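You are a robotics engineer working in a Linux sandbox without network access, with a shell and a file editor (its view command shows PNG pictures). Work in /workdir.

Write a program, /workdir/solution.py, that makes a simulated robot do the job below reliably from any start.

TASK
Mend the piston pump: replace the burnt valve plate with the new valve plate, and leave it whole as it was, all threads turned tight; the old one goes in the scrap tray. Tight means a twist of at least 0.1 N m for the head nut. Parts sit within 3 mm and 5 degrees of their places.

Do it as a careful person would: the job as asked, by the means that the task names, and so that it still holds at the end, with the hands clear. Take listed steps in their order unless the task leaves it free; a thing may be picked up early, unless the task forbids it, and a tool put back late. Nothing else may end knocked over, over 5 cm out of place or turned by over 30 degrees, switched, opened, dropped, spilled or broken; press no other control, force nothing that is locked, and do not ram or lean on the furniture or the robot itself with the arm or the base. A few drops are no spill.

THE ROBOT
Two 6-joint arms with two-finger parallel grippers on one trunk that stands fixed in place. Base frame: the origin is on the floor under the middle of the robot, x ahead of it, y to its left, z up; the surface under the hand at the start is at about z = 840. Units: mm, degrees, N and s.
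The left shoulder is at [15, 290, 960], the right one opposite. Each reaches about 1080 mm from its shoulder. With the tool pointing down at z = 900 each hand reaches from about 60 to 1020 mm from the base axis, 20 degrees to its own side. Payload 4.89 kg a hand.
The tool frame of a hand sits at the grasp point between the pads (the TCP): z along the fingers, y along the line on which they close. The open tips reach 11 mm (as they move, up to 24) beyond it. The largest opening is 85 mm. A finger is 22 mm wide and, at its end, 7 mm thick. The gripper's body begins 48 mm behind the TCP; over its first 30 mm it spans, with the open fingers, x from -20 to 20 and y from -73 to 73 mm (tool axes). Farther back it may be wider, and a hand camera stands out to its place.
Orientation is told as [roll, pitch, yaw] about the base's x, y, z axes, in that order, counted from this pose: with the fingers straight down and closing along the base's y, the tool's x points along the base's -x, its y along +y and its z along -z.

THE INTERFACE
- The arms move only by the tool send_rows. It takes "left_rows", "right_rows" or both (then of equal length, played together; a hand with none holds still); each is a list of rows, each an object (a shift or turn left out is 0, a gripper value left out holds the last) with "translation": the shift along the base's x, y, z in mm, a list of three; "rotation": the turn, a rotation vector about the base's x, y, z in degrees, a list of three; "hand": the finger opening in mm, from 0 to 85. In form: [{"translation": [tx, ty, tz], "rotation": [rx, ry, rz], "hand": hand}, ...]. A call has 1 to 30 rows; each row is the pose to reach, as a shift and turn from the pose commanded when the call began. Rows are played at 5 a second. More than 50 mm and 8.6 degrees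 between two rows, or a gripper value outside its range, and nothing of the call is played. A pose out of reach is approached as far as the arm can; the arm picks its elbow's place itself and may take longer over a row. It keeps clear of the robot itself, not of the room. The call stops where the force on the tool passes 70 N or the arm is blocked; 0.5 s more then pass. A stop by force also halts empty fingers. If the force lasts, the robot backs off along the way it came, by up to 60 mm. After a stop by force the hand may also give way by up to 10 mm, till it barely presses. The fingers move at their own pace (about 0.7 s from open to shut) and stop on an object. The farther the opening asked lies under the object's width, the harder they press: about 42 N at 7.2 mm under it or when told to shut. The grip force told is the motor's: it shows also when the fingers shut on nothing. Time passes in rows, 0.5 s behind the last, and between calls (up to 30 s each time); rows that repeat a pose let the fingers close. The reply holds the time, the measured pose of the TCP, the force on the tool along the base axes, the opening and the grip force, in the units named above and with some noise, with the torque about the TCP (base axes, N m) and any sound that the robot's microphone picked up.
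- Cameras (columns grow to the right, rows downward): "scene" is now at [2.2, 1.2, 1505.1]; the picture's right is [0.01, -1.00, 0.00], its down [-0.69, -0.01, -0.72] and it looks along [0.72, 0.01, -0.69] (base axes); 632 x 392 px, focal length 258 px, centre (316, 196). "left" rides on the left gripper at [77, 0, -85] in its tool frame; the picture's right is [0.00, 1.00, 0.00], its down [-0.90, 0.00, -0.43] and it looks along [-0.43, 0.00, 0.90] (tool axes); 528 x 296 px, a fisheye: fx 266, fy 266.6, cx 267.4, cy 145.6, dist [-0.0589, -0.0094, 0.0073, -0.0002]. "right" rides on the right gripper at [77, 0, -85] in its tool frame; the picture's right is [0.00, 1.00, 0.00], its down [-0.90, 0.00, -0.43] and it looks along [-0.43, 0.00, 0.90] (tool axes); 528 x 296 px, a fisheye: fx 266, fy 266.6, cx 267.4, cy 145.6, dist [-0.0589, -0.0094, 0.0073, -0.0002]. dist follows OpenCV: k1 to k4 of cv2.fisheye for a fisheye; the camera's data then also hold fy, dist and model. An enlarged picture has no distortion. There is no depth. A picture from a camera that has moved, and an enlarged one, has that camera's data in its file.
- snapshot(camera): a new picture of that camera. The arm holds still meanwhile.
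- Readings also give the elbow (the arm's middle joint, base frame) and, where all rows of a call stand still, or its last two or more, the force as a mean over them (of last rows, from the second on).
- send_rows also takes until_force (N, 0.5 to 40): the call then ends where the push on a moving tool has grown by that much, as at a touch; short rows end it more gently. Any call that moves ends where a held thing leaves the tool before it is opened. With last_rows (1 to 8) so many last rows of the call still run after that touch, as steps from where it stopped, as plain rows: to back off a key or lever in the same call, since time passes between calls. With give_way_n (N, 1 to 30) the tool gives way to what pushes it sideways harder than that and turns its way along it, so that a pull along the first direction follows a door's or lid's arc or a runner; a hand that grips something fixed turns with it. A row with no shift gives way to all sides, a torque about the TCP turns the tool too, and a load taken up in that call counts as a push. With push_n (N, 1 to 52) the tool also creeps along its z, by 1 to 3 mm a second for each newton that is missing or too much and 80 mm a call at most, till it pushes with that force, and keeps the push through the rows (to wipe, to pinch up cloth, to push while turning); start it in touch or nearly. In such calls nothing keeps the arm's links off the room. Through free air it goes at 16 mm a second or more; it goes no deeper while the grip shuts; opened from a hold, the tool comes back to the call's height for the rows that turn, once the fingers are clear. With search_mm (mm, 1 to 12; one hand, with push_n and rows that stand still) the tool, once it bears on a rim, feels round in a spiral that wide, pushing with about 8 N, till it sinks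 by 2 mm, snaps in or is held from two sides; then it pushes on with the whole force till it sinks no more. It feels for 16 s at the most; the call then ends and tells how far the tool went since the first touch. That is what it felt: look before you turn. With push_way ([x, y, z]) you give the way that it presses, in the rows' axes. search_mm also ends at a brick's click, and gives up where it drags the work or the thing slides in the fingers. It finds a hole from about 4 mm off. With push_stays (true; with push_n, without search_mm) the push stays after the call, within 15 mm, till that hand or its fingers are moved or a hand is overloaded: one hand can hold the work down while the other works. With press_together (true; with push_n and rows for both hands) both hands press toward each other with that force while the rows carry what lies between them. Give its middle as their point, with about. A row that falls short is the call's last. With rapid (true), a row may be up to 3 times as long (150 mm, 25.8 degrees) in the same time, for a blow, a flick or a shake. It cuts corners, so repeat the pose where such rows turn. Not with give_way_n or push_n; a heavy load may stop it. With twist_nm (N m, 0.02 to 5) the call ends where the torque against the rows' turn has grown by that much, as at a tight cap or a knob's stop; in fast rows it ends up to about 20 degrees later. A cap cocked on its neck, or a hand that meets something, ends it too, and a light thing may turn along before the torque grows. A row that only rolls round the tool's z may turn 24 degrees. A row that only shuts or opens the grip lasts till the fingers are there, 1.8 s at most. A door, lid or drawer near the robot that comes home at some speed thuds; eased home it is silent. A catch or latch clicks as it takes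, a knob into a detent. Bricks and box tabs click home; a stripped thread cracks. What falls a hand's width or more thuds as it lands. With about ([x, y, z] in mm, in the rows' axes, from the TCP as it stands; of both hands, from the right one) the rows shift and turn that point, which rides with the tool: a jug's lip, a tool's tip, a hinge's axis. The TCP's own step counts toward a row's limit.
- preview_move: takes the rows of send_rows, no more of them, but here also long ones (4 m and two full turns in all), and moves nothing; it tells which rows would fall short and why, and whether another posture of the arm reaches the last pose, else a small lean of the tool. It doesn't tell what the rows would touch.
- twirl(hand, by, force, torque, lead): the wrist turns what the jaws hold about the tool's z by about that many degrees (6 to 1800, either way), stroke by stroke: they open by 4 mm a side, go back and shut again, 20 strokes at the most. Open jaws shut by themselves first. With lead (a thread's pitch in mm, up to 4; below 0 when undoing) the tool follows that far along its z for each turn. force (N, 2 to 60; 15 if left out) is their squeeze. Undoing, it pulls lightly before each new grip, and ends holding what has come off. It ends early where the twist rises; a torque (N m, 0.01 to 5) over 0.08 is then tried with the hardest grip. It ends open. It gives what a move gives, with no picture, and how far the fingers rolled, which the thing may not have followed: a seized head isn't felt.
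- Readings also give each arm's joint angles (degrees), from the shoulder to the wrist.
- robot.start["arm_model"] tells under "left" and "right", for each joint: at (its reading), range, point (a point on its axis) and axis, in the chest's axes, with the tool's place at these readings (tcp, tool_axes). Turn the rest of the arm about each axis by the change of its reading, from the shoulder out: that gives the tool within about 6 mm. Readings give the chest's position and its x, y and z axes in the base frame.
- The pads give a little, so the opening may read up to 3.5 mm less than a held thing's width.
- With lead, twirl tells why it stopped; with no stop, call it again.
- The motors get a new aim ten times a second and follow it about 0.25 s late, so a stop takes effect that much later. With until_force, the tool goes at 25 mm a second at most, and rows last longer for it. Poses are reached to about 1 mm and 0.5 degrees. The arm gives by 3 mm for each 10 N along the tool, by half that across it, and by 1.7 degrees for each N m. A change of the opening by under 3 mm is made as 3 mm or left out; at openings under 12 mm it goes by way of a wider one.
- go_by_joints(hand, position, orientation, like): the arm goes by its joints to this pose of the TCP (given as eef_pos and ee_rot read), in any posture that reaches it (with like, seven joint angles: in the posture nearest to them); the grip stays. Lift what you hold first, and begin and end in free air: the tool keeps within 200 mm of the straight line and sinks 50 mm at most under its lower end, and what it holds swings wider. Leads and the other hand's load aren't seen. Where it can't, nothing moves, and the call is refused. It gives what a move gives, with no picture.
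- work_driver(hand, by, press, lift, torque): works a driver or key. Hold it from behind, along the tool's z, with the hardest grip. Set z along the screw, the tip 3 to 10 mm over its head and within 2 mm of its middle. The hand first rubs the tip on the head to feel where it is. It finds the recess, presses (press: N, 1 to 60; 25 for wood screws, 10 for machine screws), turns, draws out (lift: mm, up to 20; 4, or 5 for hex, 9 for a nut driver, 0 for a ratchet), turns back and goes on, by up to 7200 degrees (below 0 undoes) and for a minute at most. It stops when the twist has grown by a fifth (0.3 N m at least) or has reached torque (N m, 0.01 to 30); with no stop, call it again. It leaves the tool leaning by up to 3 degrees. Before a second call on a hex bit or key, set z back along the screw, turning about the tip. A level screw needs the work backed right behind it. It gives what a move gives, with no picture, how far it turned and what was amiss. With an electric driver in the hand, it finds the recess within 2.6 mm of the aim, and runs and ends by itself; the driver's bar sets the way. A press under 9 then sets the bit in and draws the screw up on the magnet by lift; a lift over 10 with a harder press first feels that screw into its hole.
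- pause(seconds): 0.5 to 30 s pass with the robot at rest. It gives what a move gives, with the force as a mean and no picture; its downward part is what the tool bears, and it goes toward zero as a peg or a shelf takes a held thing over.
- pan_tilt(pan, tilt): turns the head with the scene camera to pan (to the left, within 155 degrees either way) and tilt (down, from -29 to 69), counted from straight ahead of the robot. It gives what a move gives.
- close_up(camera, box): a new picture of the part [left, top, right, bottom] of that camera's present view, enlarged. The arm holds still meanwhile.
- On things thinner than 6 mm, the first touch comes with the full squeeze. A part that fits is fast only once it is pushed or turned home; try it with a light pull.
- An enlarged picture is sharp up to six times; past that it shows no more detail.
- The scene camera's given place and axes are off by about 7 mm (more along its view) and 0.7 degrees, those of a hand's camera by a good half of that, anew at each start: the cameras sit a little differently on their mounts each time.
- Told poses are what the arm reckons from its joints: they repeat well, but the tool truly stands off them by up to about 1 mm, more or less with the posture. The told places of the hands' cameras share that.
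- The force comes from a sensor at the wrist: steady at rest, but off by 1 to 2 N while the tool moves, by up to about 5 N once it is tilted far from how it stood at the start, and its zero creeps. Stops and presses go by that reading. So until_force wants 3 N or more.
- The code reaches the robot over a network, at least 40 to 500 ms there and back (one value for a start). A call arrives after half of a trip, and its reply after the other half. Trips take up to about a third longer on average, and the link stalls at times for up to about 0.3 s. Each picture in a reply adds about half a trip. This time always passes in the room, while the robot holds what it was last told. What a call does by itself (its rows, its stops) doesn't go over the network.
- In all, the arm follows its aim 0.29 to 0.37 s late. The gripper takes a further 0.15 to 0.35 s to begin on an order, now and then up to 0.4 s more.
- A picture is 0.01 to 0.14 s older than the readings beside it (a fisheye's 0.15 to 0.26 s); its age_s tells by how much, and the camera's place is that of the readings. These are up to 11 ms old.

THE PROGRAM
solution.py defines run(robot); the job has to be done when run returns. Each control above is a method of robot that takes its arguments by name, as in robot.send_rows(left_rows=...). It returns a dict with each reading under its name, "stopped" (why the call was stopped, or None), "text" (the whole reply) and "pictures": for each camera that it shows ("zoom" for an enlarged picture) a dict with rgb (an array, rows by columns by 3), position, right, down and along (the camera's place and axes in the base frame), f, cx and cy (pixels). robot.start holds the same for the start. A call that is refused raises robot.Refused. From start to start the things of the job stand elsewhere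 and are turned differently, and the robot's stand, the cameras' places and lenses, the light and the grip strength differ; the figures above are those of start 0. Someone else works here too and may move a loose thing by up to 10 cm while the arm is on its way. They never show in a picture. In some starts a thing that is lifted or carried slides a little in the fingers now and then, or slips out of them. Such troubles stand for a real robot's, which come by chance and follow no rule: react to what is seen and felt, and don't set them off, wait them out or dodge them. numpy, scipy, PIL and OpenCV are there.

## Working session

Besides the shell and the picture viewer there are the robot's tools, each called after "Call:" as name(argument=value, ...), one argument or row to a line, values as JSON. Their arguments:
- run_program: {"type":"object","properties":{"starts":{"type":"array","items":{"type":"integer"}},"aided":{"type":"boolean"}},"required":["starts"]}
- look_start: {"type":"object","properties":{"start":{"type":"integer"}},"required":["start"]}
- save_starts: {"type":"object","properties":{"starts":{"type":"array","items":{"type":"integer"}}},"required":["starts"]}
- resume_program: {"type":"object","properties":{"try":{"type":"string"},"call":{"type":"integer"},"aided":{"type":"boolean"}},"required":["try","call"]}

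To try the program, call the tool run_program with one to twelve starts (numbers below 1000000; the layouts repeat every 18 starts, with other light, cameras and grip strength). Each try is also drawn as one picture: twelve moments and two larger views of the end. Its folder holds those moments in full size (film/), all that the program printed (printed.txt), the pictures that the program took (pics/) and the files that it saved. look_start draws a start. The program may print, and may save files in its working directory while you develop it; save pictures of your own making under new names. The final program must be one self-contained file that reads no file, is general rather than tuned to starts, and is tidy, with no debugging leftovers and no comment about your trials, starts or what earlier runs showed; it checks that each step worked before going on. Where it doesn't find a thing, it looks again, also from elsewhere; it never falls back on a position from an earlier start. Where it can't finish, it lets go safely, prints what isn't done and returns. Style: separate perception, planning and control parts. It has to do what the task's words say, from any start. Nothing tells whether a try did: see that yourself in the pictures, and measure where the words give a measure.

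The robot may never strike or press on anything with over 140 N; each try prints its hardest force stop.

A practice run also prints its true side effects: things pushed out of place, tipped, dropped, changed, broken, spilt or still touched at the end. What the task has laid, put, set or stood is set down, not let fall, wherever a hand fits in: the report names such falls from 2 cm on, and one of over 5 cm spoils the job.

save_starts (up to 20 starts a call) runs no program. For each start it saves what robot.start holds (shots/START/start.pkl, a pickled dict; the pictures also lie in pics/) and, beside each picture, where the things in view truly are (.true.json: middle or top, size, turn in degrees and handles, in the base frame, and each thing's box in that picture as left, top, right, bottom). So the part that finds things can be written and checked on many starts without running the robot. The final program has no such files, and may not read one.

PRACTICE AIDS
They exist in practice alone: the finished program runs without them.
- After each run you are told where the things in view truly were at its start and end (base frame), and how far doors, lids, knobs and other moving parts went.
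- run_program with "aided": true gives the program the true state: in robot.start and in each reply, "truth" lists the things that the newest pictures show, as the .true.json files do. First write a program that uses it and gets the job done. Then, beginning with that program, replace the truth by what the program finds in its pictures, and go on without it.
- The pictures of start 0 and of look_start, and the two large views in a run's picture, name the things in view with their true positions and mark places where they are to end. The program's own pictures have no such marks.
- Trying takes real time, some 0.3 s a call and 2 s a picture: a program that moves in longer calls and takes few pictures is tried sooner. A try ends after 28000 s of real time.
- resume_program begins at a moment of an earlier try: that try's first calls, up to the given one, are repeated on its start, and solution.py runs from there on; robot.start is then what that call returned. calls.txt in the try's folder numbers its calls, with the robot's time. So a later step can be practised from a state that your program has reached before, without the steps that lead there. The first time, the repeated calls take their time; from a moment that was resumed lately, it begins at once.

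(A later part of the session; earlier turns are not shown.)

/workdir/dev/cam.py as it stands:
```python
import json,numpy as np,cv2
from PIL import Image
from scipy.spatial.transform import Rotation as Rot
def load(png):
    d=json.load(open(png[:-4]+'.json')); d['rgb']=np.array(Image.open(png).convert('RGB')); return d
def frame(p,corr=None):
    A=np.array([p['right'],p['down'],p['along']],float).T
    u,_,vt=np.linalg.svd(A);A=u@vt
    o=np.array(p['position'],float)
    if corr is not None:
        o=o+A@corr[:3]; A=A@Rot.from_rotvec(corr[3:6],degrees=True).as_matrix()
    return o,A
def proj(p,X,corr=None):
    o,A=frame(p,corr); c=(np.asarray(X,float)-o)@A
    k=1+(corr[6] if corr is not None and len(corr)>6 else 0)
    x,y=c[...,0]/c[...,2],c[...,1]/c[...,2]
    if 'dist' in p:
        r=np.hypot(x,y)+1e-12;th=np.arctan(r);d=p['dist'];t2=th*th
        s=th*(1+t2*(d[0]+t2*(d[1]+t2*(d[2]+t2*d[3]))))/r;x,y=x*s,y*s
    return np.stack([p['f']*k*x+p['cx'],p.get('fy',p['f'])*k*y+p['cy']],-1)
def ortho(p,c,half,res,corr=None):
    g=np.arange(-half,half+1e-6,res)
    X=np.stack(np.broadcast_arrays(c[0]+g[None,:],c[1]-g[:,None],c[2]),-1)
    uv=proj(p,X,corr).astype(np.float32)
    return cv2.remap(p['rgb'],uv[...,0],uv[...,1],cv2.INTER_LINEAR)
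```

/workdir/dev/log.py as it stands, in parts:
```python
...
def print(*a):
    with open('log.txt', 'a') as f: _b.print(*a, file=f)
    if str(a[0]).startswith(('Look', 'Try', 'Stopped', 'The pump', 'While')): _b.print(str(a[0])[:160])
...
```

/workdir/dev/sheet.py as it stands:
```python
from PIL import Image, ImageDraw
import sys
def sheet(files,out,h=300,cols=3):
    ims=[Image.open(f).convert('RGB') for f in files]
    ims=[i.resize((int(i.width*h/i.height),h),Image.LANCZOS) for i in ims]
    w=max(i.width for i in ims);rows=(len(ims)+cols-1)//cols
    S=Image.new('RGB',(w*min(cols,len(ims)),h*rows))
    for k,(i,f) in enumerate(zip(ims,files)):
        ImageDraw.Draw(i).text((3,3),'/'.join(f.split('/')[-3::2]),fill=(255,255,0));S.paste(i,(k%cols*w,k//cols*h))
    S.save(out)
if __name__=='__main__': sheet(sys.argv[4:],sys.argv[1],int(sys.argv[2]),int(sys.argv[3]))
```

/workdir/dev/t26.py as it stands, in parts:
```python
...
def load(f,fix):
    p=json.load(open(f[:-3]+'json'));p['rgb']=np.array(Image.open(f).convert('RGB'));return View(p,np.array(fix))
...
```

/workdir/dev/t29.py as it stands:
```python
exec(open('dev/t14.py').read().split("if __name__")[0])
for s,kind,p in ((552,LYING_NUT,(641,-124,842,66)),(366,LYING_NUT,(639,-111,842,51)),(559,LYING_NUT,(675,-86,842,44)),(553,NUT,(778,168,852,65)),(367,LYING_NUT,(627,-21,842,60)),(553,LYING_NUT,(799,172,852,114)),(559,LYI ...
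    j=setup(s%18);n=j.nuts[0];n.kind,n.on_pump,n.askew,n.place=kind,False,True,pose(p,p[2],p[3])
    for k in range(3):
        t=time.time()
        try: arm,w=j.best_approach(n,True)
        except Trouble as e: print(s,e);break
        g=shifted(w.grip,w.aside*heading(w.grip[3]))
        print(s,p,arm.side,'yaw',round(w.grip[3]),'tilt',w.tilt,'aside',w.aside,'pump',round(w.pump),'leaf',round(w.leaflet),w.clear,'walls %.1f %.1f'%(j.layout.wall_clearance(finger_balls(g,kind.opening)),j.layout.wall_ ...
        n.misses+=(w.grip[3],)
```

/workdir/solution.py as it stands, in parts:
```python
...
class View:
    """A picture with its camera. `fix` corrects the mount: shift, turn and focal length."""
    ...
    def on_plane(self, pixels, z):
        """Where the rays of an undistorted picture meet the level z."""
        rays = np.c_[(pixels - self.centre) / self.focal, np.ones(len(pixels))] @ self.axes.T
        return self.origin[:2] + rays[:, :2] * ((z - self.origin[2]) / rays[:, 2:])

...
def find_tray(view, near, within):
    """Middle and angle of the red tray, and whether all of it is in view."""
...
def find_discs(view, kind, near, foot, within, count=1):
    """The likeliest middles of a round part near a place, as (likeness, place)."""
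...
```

```bash
cd /workdir; sed -n 150,200p runs/069_start908/calls.txt | tr '\n' ';'; echo; ls runs/069_start908/pics | grep png | tr '\n' ' '; cat dev/pic.py; for r in 063_start728; do ls runs/$r/pics | grep png | tr '\n' ' '; done
```

```text
150 551.8 s close_up;151 555.7 s send_rows;152 557.3 s send_rows;153 558.7 s send_rows;154 561.6 s send_rows;155 568.4 s send_rows;156 570.4 s send_rows;157 573.0 s send_rows;158 576.5 s send_rows;159 578.5 s send_rows;160 583.0 s send_rows;161 584.6 s send_rows;162 584.7 s close_up;163 588.5 s send_rows;164 590.1 s send_rows;165 591.9 s send_rows;166 593.0 s send_rows;167 594.6 s send_rows;168 596.2 s send_rows;169 597.8 s send_rows;170 597.9 s close_up;171 599.5 s send_rows;172 601.0 s send_rows;173 601.2 s snapshot;174 601.8 s close_up;175 604.7 s send_rows;176 606.2 s send_rows;177 606.4 s close_up;178 609.7 s send_rows;179 610.9 s send_rows;180 612.5 s send_rows;181 614.1 s send_rows;182 615.7 s send_rows;183 615.8 s close_up;184 619.1 s send_rows;185 620.2 s send_rows;186 621.8 s send_rows;187 623.5 s send_rows;188 625.0 s send_rows;189 625.1 s close_up;190 628.4 s send_rows;191 629.6 s send_rows;192 631.2 s send_rows;193 632.8 s send_rows;194 634.4 s send_rows;195 634.5 s close_up;196 637.8 s send_rows;197 639.0 s send_rows;198 640.6 s send_rows;199 642.2 s send_rows;200 643.8 s send_rows;
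000_left.png 000_right.png 000_scene.png 005_scene.png 007_zoom.png 010_zoom.png 012_zoom.png 014_zoom.png 017_zoom.png 019_zoom.png 021_zoom.png 029_right.png 030_zoom.png 035_zoom.png 040_right.png 157_right.png 169_right.png 171_right.png 172_zoom.png 177_zoom.png 191_zoom.png 204_zoom.png 212_zoom.png 215_right.png 216_zoom.png 219_zoom.png 226_zoom.png 232_zoom.png 238_zoom.png 245_zoom.png 251_zoom.png 257_zoom.png 263_zoom.png 270_zoom.png 276_zoom.png 282_zoom.png 288_zoom.png 295_zoom.png 301_zoom.png 307_zoom.png 313_zoom.png 320_zoom.png 326_zoom.png 332_zoom.png 338_zoom.png 345_zoom.png 351_zoom.png 357_zoom.png 363_zoom.png 369_zoom.png 376_zoom.png 382_zoom.png 388_zoom.png 394_zoom.png 400_zoom.png """pic.py out h cols RUN call ... [RUN call ...]: the zoom pictures of these calls"""
import sys,re,glob;sys.path.insert(0,'/workdir/dev')
from sheet import sheet
def zoom(run,call):
    d='/workdir/runs/'+run
    C=[int(l.split()[0]) for l in open(d+'/log.txt') if re.match(r'\d+ close_up',l)]
    Z=sorted(glob.glob(d+'/pics/*_zoom.png'),key=lambda f:int(f.split('/')[-1].split('_')[0]))[-len(C):]
    return Z[C.index(call)]
if __name__=='__main__':
    F=[]
    for a in sys.argv[4:]:
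        if '_' in a: run=a
        else: F.append(zoom(run,int(a)))
    sheet(F,sys.argv[1],int(sys.argv[2]),int(sys.argv[3]))
000_left.png 000_right.png 000_scene.png 005_scene.png 008_zoom.png 010_zoom.png 013_zoom.png 015_zoom.png 018_zoom.png 020_zoom.png 023_zoom.png 031_right.png 032_zoom.png 037_zoom.png 042_right.png 157_right.png 169_right.png 171_right.png 172_zoom.png 177_zoom.png 191_zoom.png 204_zoom.png 216_zoom.png 228_zoom.png 272_zoom.png 314_zoom.png 354_zoom.png 395_right.png 397_right.png 398_zoom.png 400_zoom.png 
```

View /workdir/runs/069_start908/film.png

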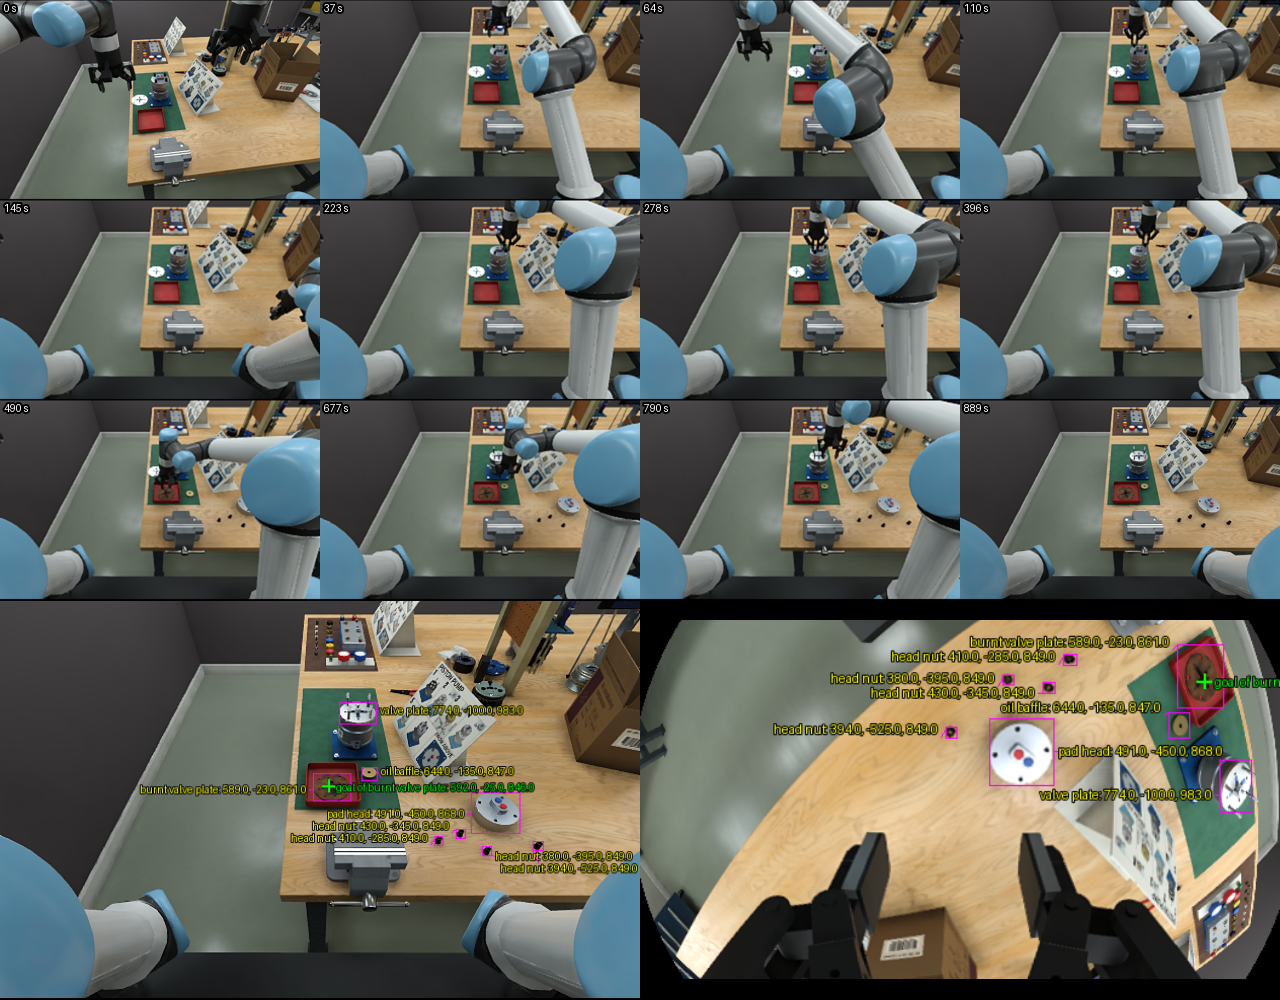

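```bash
cd /workdir && python3 - <<'E'
import sys,json;sys.path.insert(0,'dev');sys.path.insert(0,'.')
from sheet import sheet
import solution as S, numpy as np
from PIL import Image
d='runs/069_start908/pics/'
N=['040_right','157_right','171_right','204_zoom','212_zoom','215_right','216_zoom','219_zoom','226_zoom','400_zoom']
sheet([d+n+'.png' for n in N],'dev/o.png',260,4)
for n in N:
    p=json.load(open(d+n+'.json'));p['rgb']=np.array(Image.open(d+n+'.png').convert('RGB'));v=S.View(p)
    if 'right' in n: print(n,S.find_tray(v,np.array([592.,-25]),130),end=' ')
    print(n,np.round(p['position']),[(round(float(s),2),xy) for s,xy in S.find_discs(v,S.BAFFLE,np.array([630.,-150]),842,55)])
E
```

```text
040_right (array([588. , -24.5]), 90.0, True) 040_right [ 521.  208. 1159.] [(0.25, array([647.9, -98.1]))]
157_right (array([587.99993896, -24.50001526]), -0.0, True) 157_right [ 511.  210. 1159.] [(0.95, array([ 581.9, -157.1]))]
171_right (array([590.99993896, -30.50001526]), 0.0, True) 171_right [ 508.  -60. 1162.] [(0.98, array([ 583.9, -165.1]))]
204_zoom [ 509. -178. 1017.] [(0.99, array([ 582.9, -164.1]))]
212_zoom [ 510. -178. 1017.] [(0.36, array([ 613.9, -183.1]))]
215_right (array([591. , -30.5]), 90.0, True) 215_right [ 500. -179. 1161.] [(0.98, array([ 640.9, -140.1]))]
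216_zoom [ 500. -179. 1161.] [(0.99, array([ 640.9, -139.1]))]
219_zoom [ 562. -136. 1016.] [(0.99, array([ 639.9, -139.1]))]
226_zoom [ 566. -135. 1016.] [(0.99, array([ 639.9, -139.1]))]
400_zoom [ 567. -134. 1016.] [(0.99, array([ 639.9, -139.1]))]
```

View /workdir/dev/o.png

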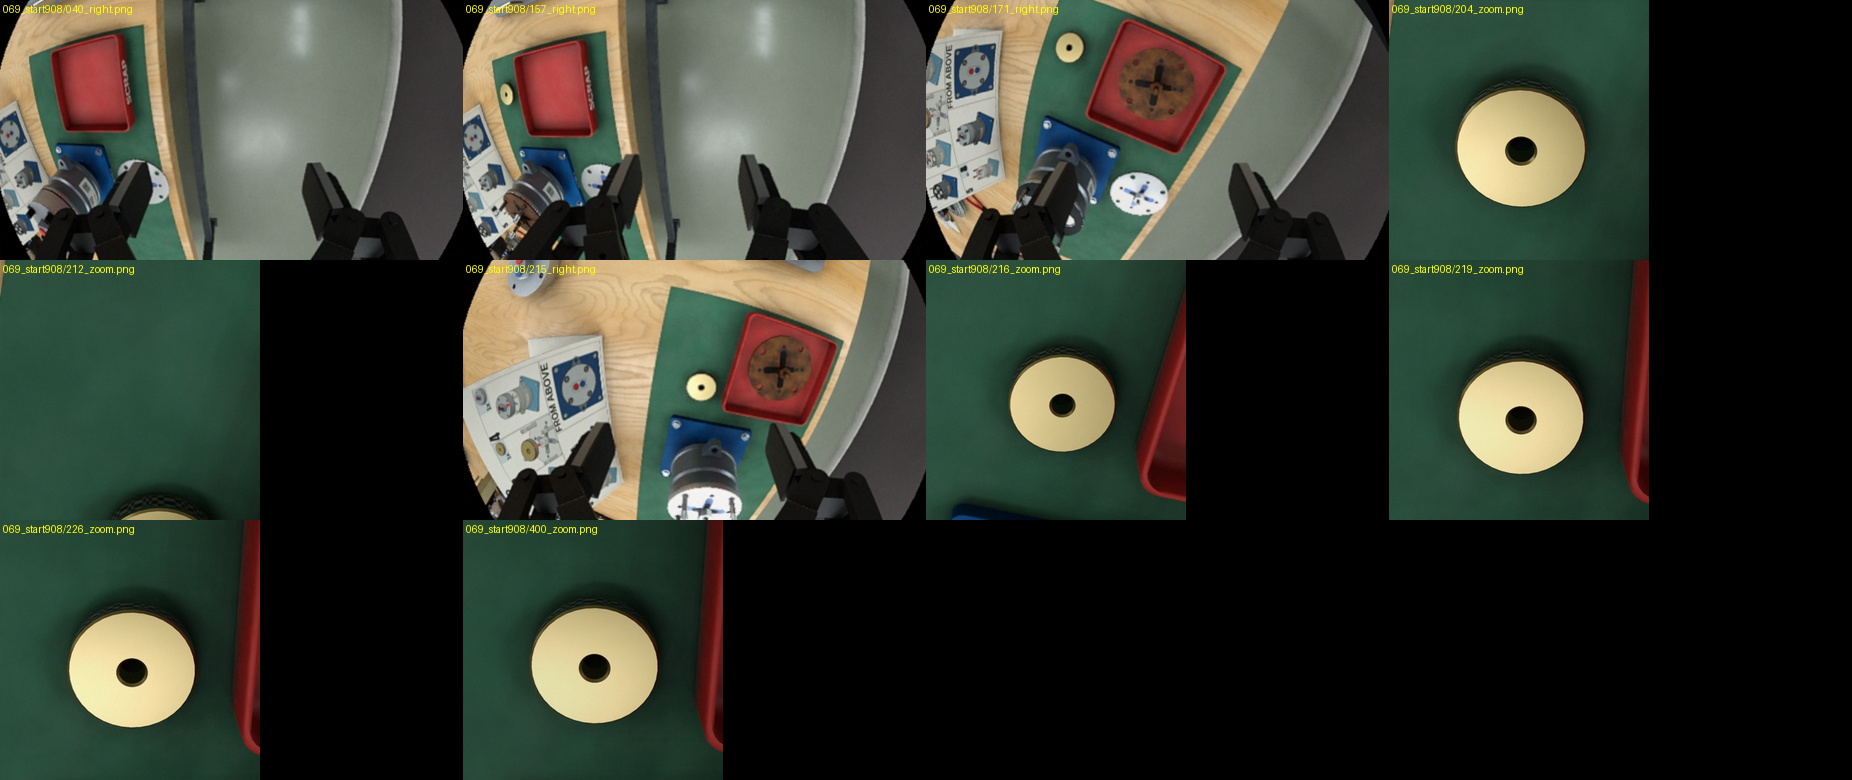

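```bash
cd /workdir && for d in runs/054_* runs/063_* runs/069_*; do echo -n "${d#runs/} L$(grep -c Looking $d/printed.txt) "; awk '$4=="snapshot"{printf "S"} $4=="close_up"{printf "c"}' $d/calls.txt | cut -c1-70; echo; done | grep -v '^$'; cat dev/t14.py; cat dev/t24.py | head -60
```

```text
054_start550 L1 ScccccccSccSSSSccccScccccccSScc
054_start551 L1 ScccccccSccScSSScccccccccSScc
054_start552 L0 ScccccccSccSSSScccScccccccccSScc
054_start553 L0 ScccccccScSSSScccccccccSScc
054_start554 L0 ScccccccSccSSSScccccccccSScc
054_start555 L0 ScccccccSccSSSSSScccccccccSScc
054_start556 L2 ScccccccSccSSccSSScccccccccScccccSScc
054_start557 L0 ScccccccSccSSSScccccccccSScc
054_start558 L2 ScccccccSccSSSScccccSccccSccccccccSScc
054_start559 L2 ScccccccSccSSccSccccScSccc
054_start560 L0 ScccccccSccSSSScccScccccccccSScc
054_start562 L0 ScccccccSccSSSScccccccccSScc
063_start720 L2 ScccccccSccSSSScccccScccSccccccSScc
063_start721 L0 ScccccccSccSSSSccScccccccccSScc
063_start722 L3 ScccccccSccSScccccccccccccScccccScccccSSScccccccSccccccSScc
063_start723 L0 ScccccccSccSSSScccScccccccccSScc
063_start724 L0 ScccccccSccSSSScccccccccSScc
063_start725 L1 ScccccccSccSSSScccc
063_start726 L0 ScccccccSccSSSSccccSccccccccSScc
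063_start727 L2 ScccccccSccScSSScccccccccScccSScc
063_start728 L0 ScccccccSccSSSScccccccccSScc
063_start729 L0 ScccccccSccSSSSSScccccccccSScc
063_start730 L0 ScccccccSccSSSScccccccccSScc
063_start733 L0 ScccccccScSSSScccccccccSScc
069_start901 L0 ScccccccSccSSSScccScccccccccSScc
069_start904 L0 ScccccccSccSSSScccccccccSScc
069_start905 L0 ScccccccSccSSSScccccccccSScc
069_start908 L0 ScccccccSccSSSScccccSccccccccccccccccccccccccccccccc
069_start910 L0 ScccccccSccSSSScccccccccSScc
069_start911 L1 ScccccccSccSSSSccScccccccccSScc
069_start912 L0 ScccccccSccSSSScccSccccccccSScc
069_start913 L0 ScccccccScSSSScccccccccSScc
069_start914 L0 ScccccccSccSSSScccccccSccccccSScc
069_start915 L0 ScccccccSccSSSScccccccccSScc
069_start916 L0 ScccccccSccSSSScccccccSccccccSScc
069_start917 L0 ScccccccSccSSSScccccccccSScc
# offline: whole booking on all layouts, with the plate where it is or moved; checks the carrying path
import sys,glob,pickle,json,time;sys.path.insert(0,'dev')
from cam import load
exec(''.join(open(f'src/{n}.py').read() for n in ('a_model','b_perception','c_planning','d_control','e_job')))
class Rb: start=pickle.load(open('shots/0/start.pkl','rb'))
def _mr(j):
    if not any(map(j.book_places,SPARE_ROOM)): raise Trouble('no room')
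Job.make_room=_mr
def setup(s,dxy=(0,0),dyaw=0,pic=None):
    p=load(pic or f'shots/{s}/pics/000_scene.png');v=View(p)
    T={t['name']:t for f in glob.glob(f'shots/{s}/pics/*.true.json') for t in json.load(open(f))['things']}
    C=np.array(T['pad head']['centre'][:2],float);a=wrap(T['pad head']['yaw']-180)
    pl=T.get('valve plate',{'centre':[885,11],'yaw':-58})
    seen=find_pump(v);tr=find_tray(v,seen,300);j=Job(Rb);j.site=Site(C,a,840);j.tray=(tr[0]+C-seen,tr[1])
    j.layout=Layout(v,seen,j.site,j.tray);j.arm=j.arms[0 if C[1]>-50 else 1]
    j.tray=j.layout.tray=(C+turned((-183,75),a),a)
    for A in j.arms: A.fix=np.zeros(7)
    for part,home in zip(j.parts,j.site.studs()+[C]*4): part.home=home;j.note_mounted(part)
    j.new.on_pump=False;j.new.place=pose(np.add(pl['centre'][:2],dxy),842,pl['yaw']+dyaw)
    return j
def vice(j,balls):
    u,v=turned(balls[:,:2]-j.site.xy,-j.site.angle).T
    return (np.linalg.norm(np.maximum([abs(u+460)-85,abs(v-10)-80,balls[:,2]-955],0),axis=0)-balls[:,3]).min()
def report(j):
    t0=time.time();loc=lambda xy: turned(xy[:2]-j.site.xy,-j.site.angle).round().astype(int).tolist()
    try: j.make_room()
    except Trouble as e: return str(e)
    f,w=j.best_approach(j.new,True);r=f.reach
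    for p in (*j.nuts,j.head,j.baffle):
        xy,_=j.free_spot(p,j.ways_to_lay(j.arm,p));p.on_pump=False;p.place=pose(xy,840,0)
    xy,hand=j.free_spot(j.new,j.ways_to_lay(f,j.new,w.grip[3],w.tilt),True)
    P=pose(xy,840,0);w2=way_to(r,j.site,PLATE,P,shifted(hand,xy,840));road=j.layout.low_road(r,PLATE,P,w2)[::-1]
    r0=j.layout.low_road(r,PLATE,j.new.place,w)
    rows=[x for a,b in zip([r0[-1],*road],[*road,w2.grip]) for x,_ in line(a,b)]
    over=max(np.linalg.norm(r.wrist(x)[2]-r.shoulder)-817 for x in rows)
    B=np.vstack([sh(x) for x in rows for sh in (hand_balls,r.balls)])
    return (f.side[0],'yaw',round(w.grip[3]),'tilt',round(w.tilt),'pump',round(w.pump),'->',round(hand[3]),loc(xy),'over',round(over),'vice',round(vice(j,B)),'leaf',round(j.site.leaflet_clearance(B)),'pump',round(cylinder_clearance(B,j.site.xy,62,1015)),[loc(p.place) for p in (j.head,j.baffle,*j.nuts)],round(time.time()-t0))
if __name__=='__main__':
    for s in range(18): print(s,*report(setup(s)),flush=True)
# offline: is there room to lay a tipped nut and to stand it up, with three nuts parked?
import os;os.environ['OMP_NUM_THREADS']='1';os.environ['OPENBLAS_NUM_THREADS']='1'
exec(open('dev/t14.py').read().split("if __name__")[0])
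cv2.setNumThreads(1)
from multiprocessing import Pool
def one(f):
    s=int(f.split('/')[1].split('start')[-1]);j=setup(s%18,pic=f);j.make_room();out=[]
    loc=lambda xy: turned(xy[:2]-j.site.xy,-j.site.angle).round().astype(int).tolist()
    for p in j.nuts[:3]:
        xy,_=j.free_spot(p,j.ways_to_lay(j.arm,p));p.on_pump=False;p.place=pose(xy,840,0)
    n=j.nuts[3];n.on_pump=False;rng=np.random.default_rng(s)
    for k in range(N):
        while True:
            xy=j.site.xy+turned(rng.uniform((-330,-330),(200,140)),j.site.angle)
            if j.layout.chart.sample(j.layout.room,xy[None])[0]>10 or in_square(xy,*j.tray,110) or (turned(xy-j.site.xy,-j.site.angle)[0]>90 and abs(turned(xy-j.site.xy,-j.site.angle)[1])<100): break
        n.kind,n.askew,n.place=LYING_NUT,True,pose(xy,j.layout.level(xy),rng.uniform(-180,180));st='R'
        try:
            arm,way=j.best_approach(n,True);st='L';yaw=way.grip[3]
            spot,hand=j.free_spot(n,j.ways_to_lay(arm,n,yaw,way.tilt),True);st='S'
            n.place,n.askew=pose(spot,840,n.place[3]+hand[3]-yaw),False
            arm,way=j.best_approach(n,False)
            if way is not None:
                st='U';n.kind=NUT;spot,hand=j.free_spot(n,HOLDS(j,arm,n,way),True);st='.'
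        except Trouble as e: pass
        out.append(st)
        if st in 'RLS' and V: print(s,st,loc(xy),round(n.place[3]),*((arm.side,round(yaw),way.tilt) if st=='L' else ()))
    return s,s%18,j.arm.side,''.join(out)
HOLDS=lambda j,arm,n,way: j.ways_to_lay(arm,n,way.grip[3],RIGHTING_TILT)
N=int(sys.argv[1]);V=os.environ.get('V')
if __name__=='__main__':
    with Pool(2) as P:
        for r in P.imap(one,sys.argv[2:]): print(*r,flush=True)
```

```bash
cd /workdir && python3 - <<'E'
import json,glob
for s in (8,13,1):
    T={t['name']:t for f in glob.glob(f'shots/{s}/pics/*.true.json') for t in json.load(open(f))['things']}
    for n,t in T.items(): print(s,{k:v for k,v in t.items() if k!='box'})
    print()
E
grep -l leaflet dev/*.py | tr '\n' ' '; nproc
```

```text
8 {'name': 'valve plate', 'centre': [787.0, 34.0, 857.0], 'size': [106.0, 106.0, 31.0], 'yaw': -3.0, 'tilt': 0, 'foot_top_z': [842.0, 873.0]}
8 {'name': 'pad head', 'centre': [775.0, -100.0, 1000.0], 'size': [106.0, 106.0, 56.0], 'yaw': 180.0, 'tilt': 0, 'foot_top_z': [972.0, 1028.0]}
8 {'name': 'head nut', 'centre': [741.0, -72.0, 1015.0], 'size': [17.0, 17.0, 18.0], 'yaw': 180.0, 'tilt': 0, 'foot_top_z': [1006.0, 1024.0]}
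8 {'name': 'burnt valve plate', 'centre': [775.0, -100.0, 983.0], 'size': [106.0, 106.0, 31.0], 'yaw': 180.0, 'tilt': 0, 'foot_top_z': [968.0, 999.0]}
8 {'name': 'scrap', 'top': [592.0, -25.0, 846.0], 'size': [144.0, 144.0], 'yaw': 180.0}
8 {'name': 'vice jaw', 'centre': [310.0, -90.0, 910.0], 'moves': 'slides', 'axis': [-1.0, 0.0, 0.0], 'now': 0.0, 'shut_open': [0.0, 80.0]}
8 {'name': 'vice screw bar', 'centre': [235.0, -90.0, 886.0], 'handles': [[233.0, -90.0, 886.0]], 'moves': 'turns', 'axis': [-1.0, 0.0, 0.0], 'pivot': [251.0, -90.0, 886.0], 'now': 0.0, 'shut_open': [0.0, 200.0]}

13 {'name': 'valve plate', 'centre': [989.0, 527.0, 857.0], 'size': [106.0, 106.0, 31.0], 'yaw': -106.0, 'tilt': 0, 'foot_top_z': [842.0, 873.0]}
13 {'name': 'pad head', 'centre': [795.0, 230.0, 1000.0], 'size': [106.0, 106.0, 56.0], 'yaw': -135.0, 'tilt': 0, 'foot_top_z': [972.0, 1028.0]}
13 {'name': 'head nut', 'centre': [752.0, 226.0, 1015.0], 'size': [17.0, 17.0, 18.0], 'yaw': -135.0, 'tilt': 0, 'foot_top_z': [1006.0, 1024.0]}
13 {'name': 'burnt valve plate', 'centre': [795.0, 230.0, 983.0], 'size': [106.0, 106.0, 31.0], 'yaw': -135.0, 'tilt': 0, 'foot_top_z': [968.0, 999.0]}
13 {'name': 'scrap', 'top': [613.0, 154.0, 846.0], 'size': [144.0, 144.0], 'yaw': -135.0}
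13 {'name': 'vice jaw', 'centre': [459.0, -92.0, 910.0], 'moves': 'slides', 'axis': [-0.71, -0.71, 0.0], 'now': 0.0, 'shut_open': [0.0, 80.0]}
13 {'name': 'vice screw bar', 'centre': [407.0, -145.0, 886.0], 'handles': [[405.0, -146.0, 886.0]], 'moves': 'turns', 'axis': [-0.71, -0.71, 0.0], 'pivot': [418.0, -133.0, 886.0], 'now': 0.0, 'shut_open': [0.0, 200.0]}
13 {'name': 'scrap tray', 'centre': [613.0, 154.0, 856.0], 'size': [150.0, 150.0, 28.0], 'yaw': -135.0, 'tilt': 0, 'foot_top_z': [842.0, 870.0]}

1 {'name': 'valve plate', 'centre': [892.0, 67.0, 857.0], 'size': [106.0, 106.0, 31.0], 'yaw': 78.0, 'tilt': 0, 'foot_top_z': [842.0, 873.0]}
1 {'name': 'pad head', 'centre': [725.0, 0.0, 1000.0], 'size': [106.0, 106.0, 56.0], 'yaw': 180.0, 'tilt': 0, 'foot_top_z': [972.0, 1028.0]}
1 {'name': 'head nut', 'centre': [691.0, 28.0, 1015.0], 'size': [17.0, 17.0, 18.0], 'yaw': -180.0, 'tilt': 0, 'foot_top_z': [1006.0, 1024.0]}
1 {'name': 'scrap', 'top': [542.0, 75.0, 846.0], 'size': [144.0, 144.0], 'yaw': 180.0}
1 {'name': 'vice jaw', 'centre': [260.0, 10.0, 910.0], 'moves': 'slides', 'axis': [-1.0, 0.0, 0.0], 'now': 0.0, 'shut_open': [0.0, 80.0]}
1 {'name': 'scrap tray', 'centre': [542.0, 75.0, 856.0], 'size': [150.0, 150.0, 28.0], 'yaw': 180.0, 'tilt': 0, 'foot_top_z': [842.0, 870.0]}

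dev/lay.py dev/lib0.py dev/lib1.py dev/lib2.py dev/ring.py dev/solution_v1.py dev/solution_v2.py dev/solution_v3.py dev/solution_v4.py dev/solution_v5.py dev/t13.py dev/t14.py dev/t23.py dev/t29.py dev/t6.py dev/tip.py 2
```

```bash
cd /workdir && python3 - <<'E'
# how far and which way were things moved?
import sys,json,glob;sys.path.insert(0,'dev');sys.path.insert(0,'.')
import solution as S, numpy as np
for r in '054_start552 054_start560 063_start721 063_start723 063_start726 069_start901 069_start908 069_start912 069_start914 069_start916'.split():
    F=sorted(f for f in glob.glob(f'runs/{r}/pics/*.json') if not f.split('/')[-1].startswith('000'))
    k=[i for i,f in enumerate(F) if 'zoom' not in f][-3]
    def aim(f):
        p=json.load(open(f));from PIL import Image
        w,h=Image.open(f[:-4]+'png').size
        return S.View(p).on_plane(np.array([[w/2,h/2]]),850)[0]
    n=k+2 if r[-3:] not in('914','916') else k+3
    a,b=aim(F[k-1]),aim(F[n]);print(r,F[k].split('/')[-1],a.round(),b.round(),round(np.linalg.norm(a-b)))
E
```

```text
054_start552 189_right.json [1004.  -55.] [962. -85.] 51
054_start560 187_left.json [900. -20.] [989. -10.] 90
063_start721 179_left.json [882.  72.] [949.  16.] 87
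063_start723 189_right.json [934. -40.] [ 922. -135.] 96
063_start726 202_right.json [ 466. -287.] [ 463. -330.] 43
069_start901 188_left.json [907.  58.] [891. -53.] 112
069_start908 169_right.json [661. 204.] [579. -34.] 251
069_start912 195_right.json [ 484. -357.] [ 484. -293.] 64
069_start914 234_left.json [ 434. -257.] [ 514. -280.] 83
069_start916 240_right.json [ 481. -403.] [ 456. -495.] 95
```

```bash
cd /workdir && python3 - <<'E'
import json,glob
R={}
for f in glob.glob('shots/*/pics/*.true.json'):
    s=int(f.split('/')[1])%18
    for t in json.load(open(f))['things']:
        if 'leaflet' in t['name']: R[s]=t
for s in sorted(R): print(s,{k:v for k,v in R[s].items() if k not in('box','name')})
E
grep -n leaflet dev/t23.py dev/t29.py dev/t13.py | cut -c1-200
python3 - <<'E'
import sys;sys.path.insert(0,'/workdir/dev')
from sheet import sheet
import glob
F=[sorted(glob.glob(f'/workdir/runs/069_start{s}/film/*'))[-1] for s in (908,)]
print(sorted(glob.glob('/workdir/runs/069_start908/film/*')))
E
```

```text
0 {'centre': [760.0, -375.0, 947.0], 'size': [310.0, 163.0, 213.0], 'yaw': 178.0, 'tilt': 0, 'foot_top_z': [840.0, 1053.0]}
2 {'centre': [752.0, -272.0, 947.0], 'size': [310.0, 163.0, 213.0], 'yaw': -160.0, 'tilt': 0, 'foot_top_z': [840.0, 1053.0]}
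5 {'centre': [767.0, -302.0, 947.0], 'size': [310.0, 163.0, 213.0], 'yaw': -179.0, 'tilt': 0, 'foot_top_z': [840.0, 1053.0]}
6 {'centre': [726.0, -353.0, 947.0], 'size': [310.0, 163.0, 213.0], 'yaw': 179.0, 'tilt': 0, 'foot_top_z': [840.0, 1053.0]}
7 {'centre': [800.0, -321.0, 947.0], 'size': [310.0, 163.0, 213.0], 'yaw': -172.0, 'tilt': 0, 'foot_top_z': [840.0, 1053.0]}
8 {'centre': [764.0, -351.0, 947.0], 'size': [310.0, 163.0, 213.0], 'yaw': -170.0, 'tilt': 0, 'foot_top_z': [840.0, 1053.0]}
9 {'centre': [793.0, -355.0, 947.0], 'size': [310.0, 163.0, 213.0], 'yaw': 161.0, 'tilt': 0, 'foot_top_z': [840.0, 1053.0]}
10 {'centre': [832.0, -207.0, 947.0], 'size': [310.0, 163.0, 213.0], 'yaw': 175.0, 'tilt': 0, 'foot_top_z': [840.0, 1053.0]}
11 {'centre': [716.0, -270.0, 947.0], 'size': [310.0, 163.0, 213.0], 'yaw': 164.0, 'tilt': 0, 'foot_top_z': [840.0, 1053.0]}
12 {'centre': [731.0, -360.0, 947.0], 'size': [310.0, 163.0, 213.0], 'yaw': -156.0, 'tilt': 0, 'foot_top_z': [840.0, 1053.0]}
14 {'centre': [746.0, -224.0, 947.0], 'size': [310.0, 163.0, 213.0], 'yaw': 178.0, 'tilt': 0, 'foot_top_z': [840.0, 1053.0]}
15 {'centre': [771.0, -318.0, 947.0], 'size': [310.0, 163.0, 213.0], 'yaw': 176.0, 'tilt': 0, 'foot_top_z': [840.0, 1053.0]}
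16 {'centre': [827.0, -315.0, 947.0], 'size': [310.0, 163.0, 213.0], 'yaw': -174.0, 'tilt': 0, 'foot_top_z': [840.0, 1053.0]}
17 {'centre': [723.0, -241.0, 947.0], 'size': [310.0, 163.0, 213.0], 'yaw': -169.0, 'tilt': 0, 'foot_top_z': [840.0, 1053.0]}
dev/t23.py:13:            if site.leaflet_clearance(load)<=0: col=(255,255,0)
dev/t29.py:9:        print(s,p,arm.side,'yaw',round(w.grip[3]),'tilt',w.tilt,'aside',w.aside,'pump',round(w.pump),'leaf',round(w.leaflet),w.clear,'walls %.1f %.1f'%(j.layout.wall_clearance(finger_ball
dev/t13.py:21:    print(s,[(x[1][0],round(x[2].grip[3]),round(x[2].tilt),round(x[2].pump),round(x[2].leaflet),round(x[0])) for x in ws],n[0],out)
['/workdir/runs/069_start908/film/00_0s.png', '/workdir/runs/069_start908/film/01_37s.png', '/workdir/runs/069_start908/film/02_64s.png', '/workdir/runs/069_start908/film/03_110s.png', '/workdir/runs/069_start908/film/04_145s.png', '/workdir/runs/069_start908/film/05_223s.png', '/workdir/runs/069_start908/film/06_278s.png', '/workdir/runs/069_start908/film/07_396s.png', '/workdir/runs/069_start908/film/08_490s.png', '/workdir/runs/069_start908/film/09_677s.png', '/workdir/runs/069_start908/film/10_790s.png', '/workdir/runs/069_start908/film/11_889s.png']
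```

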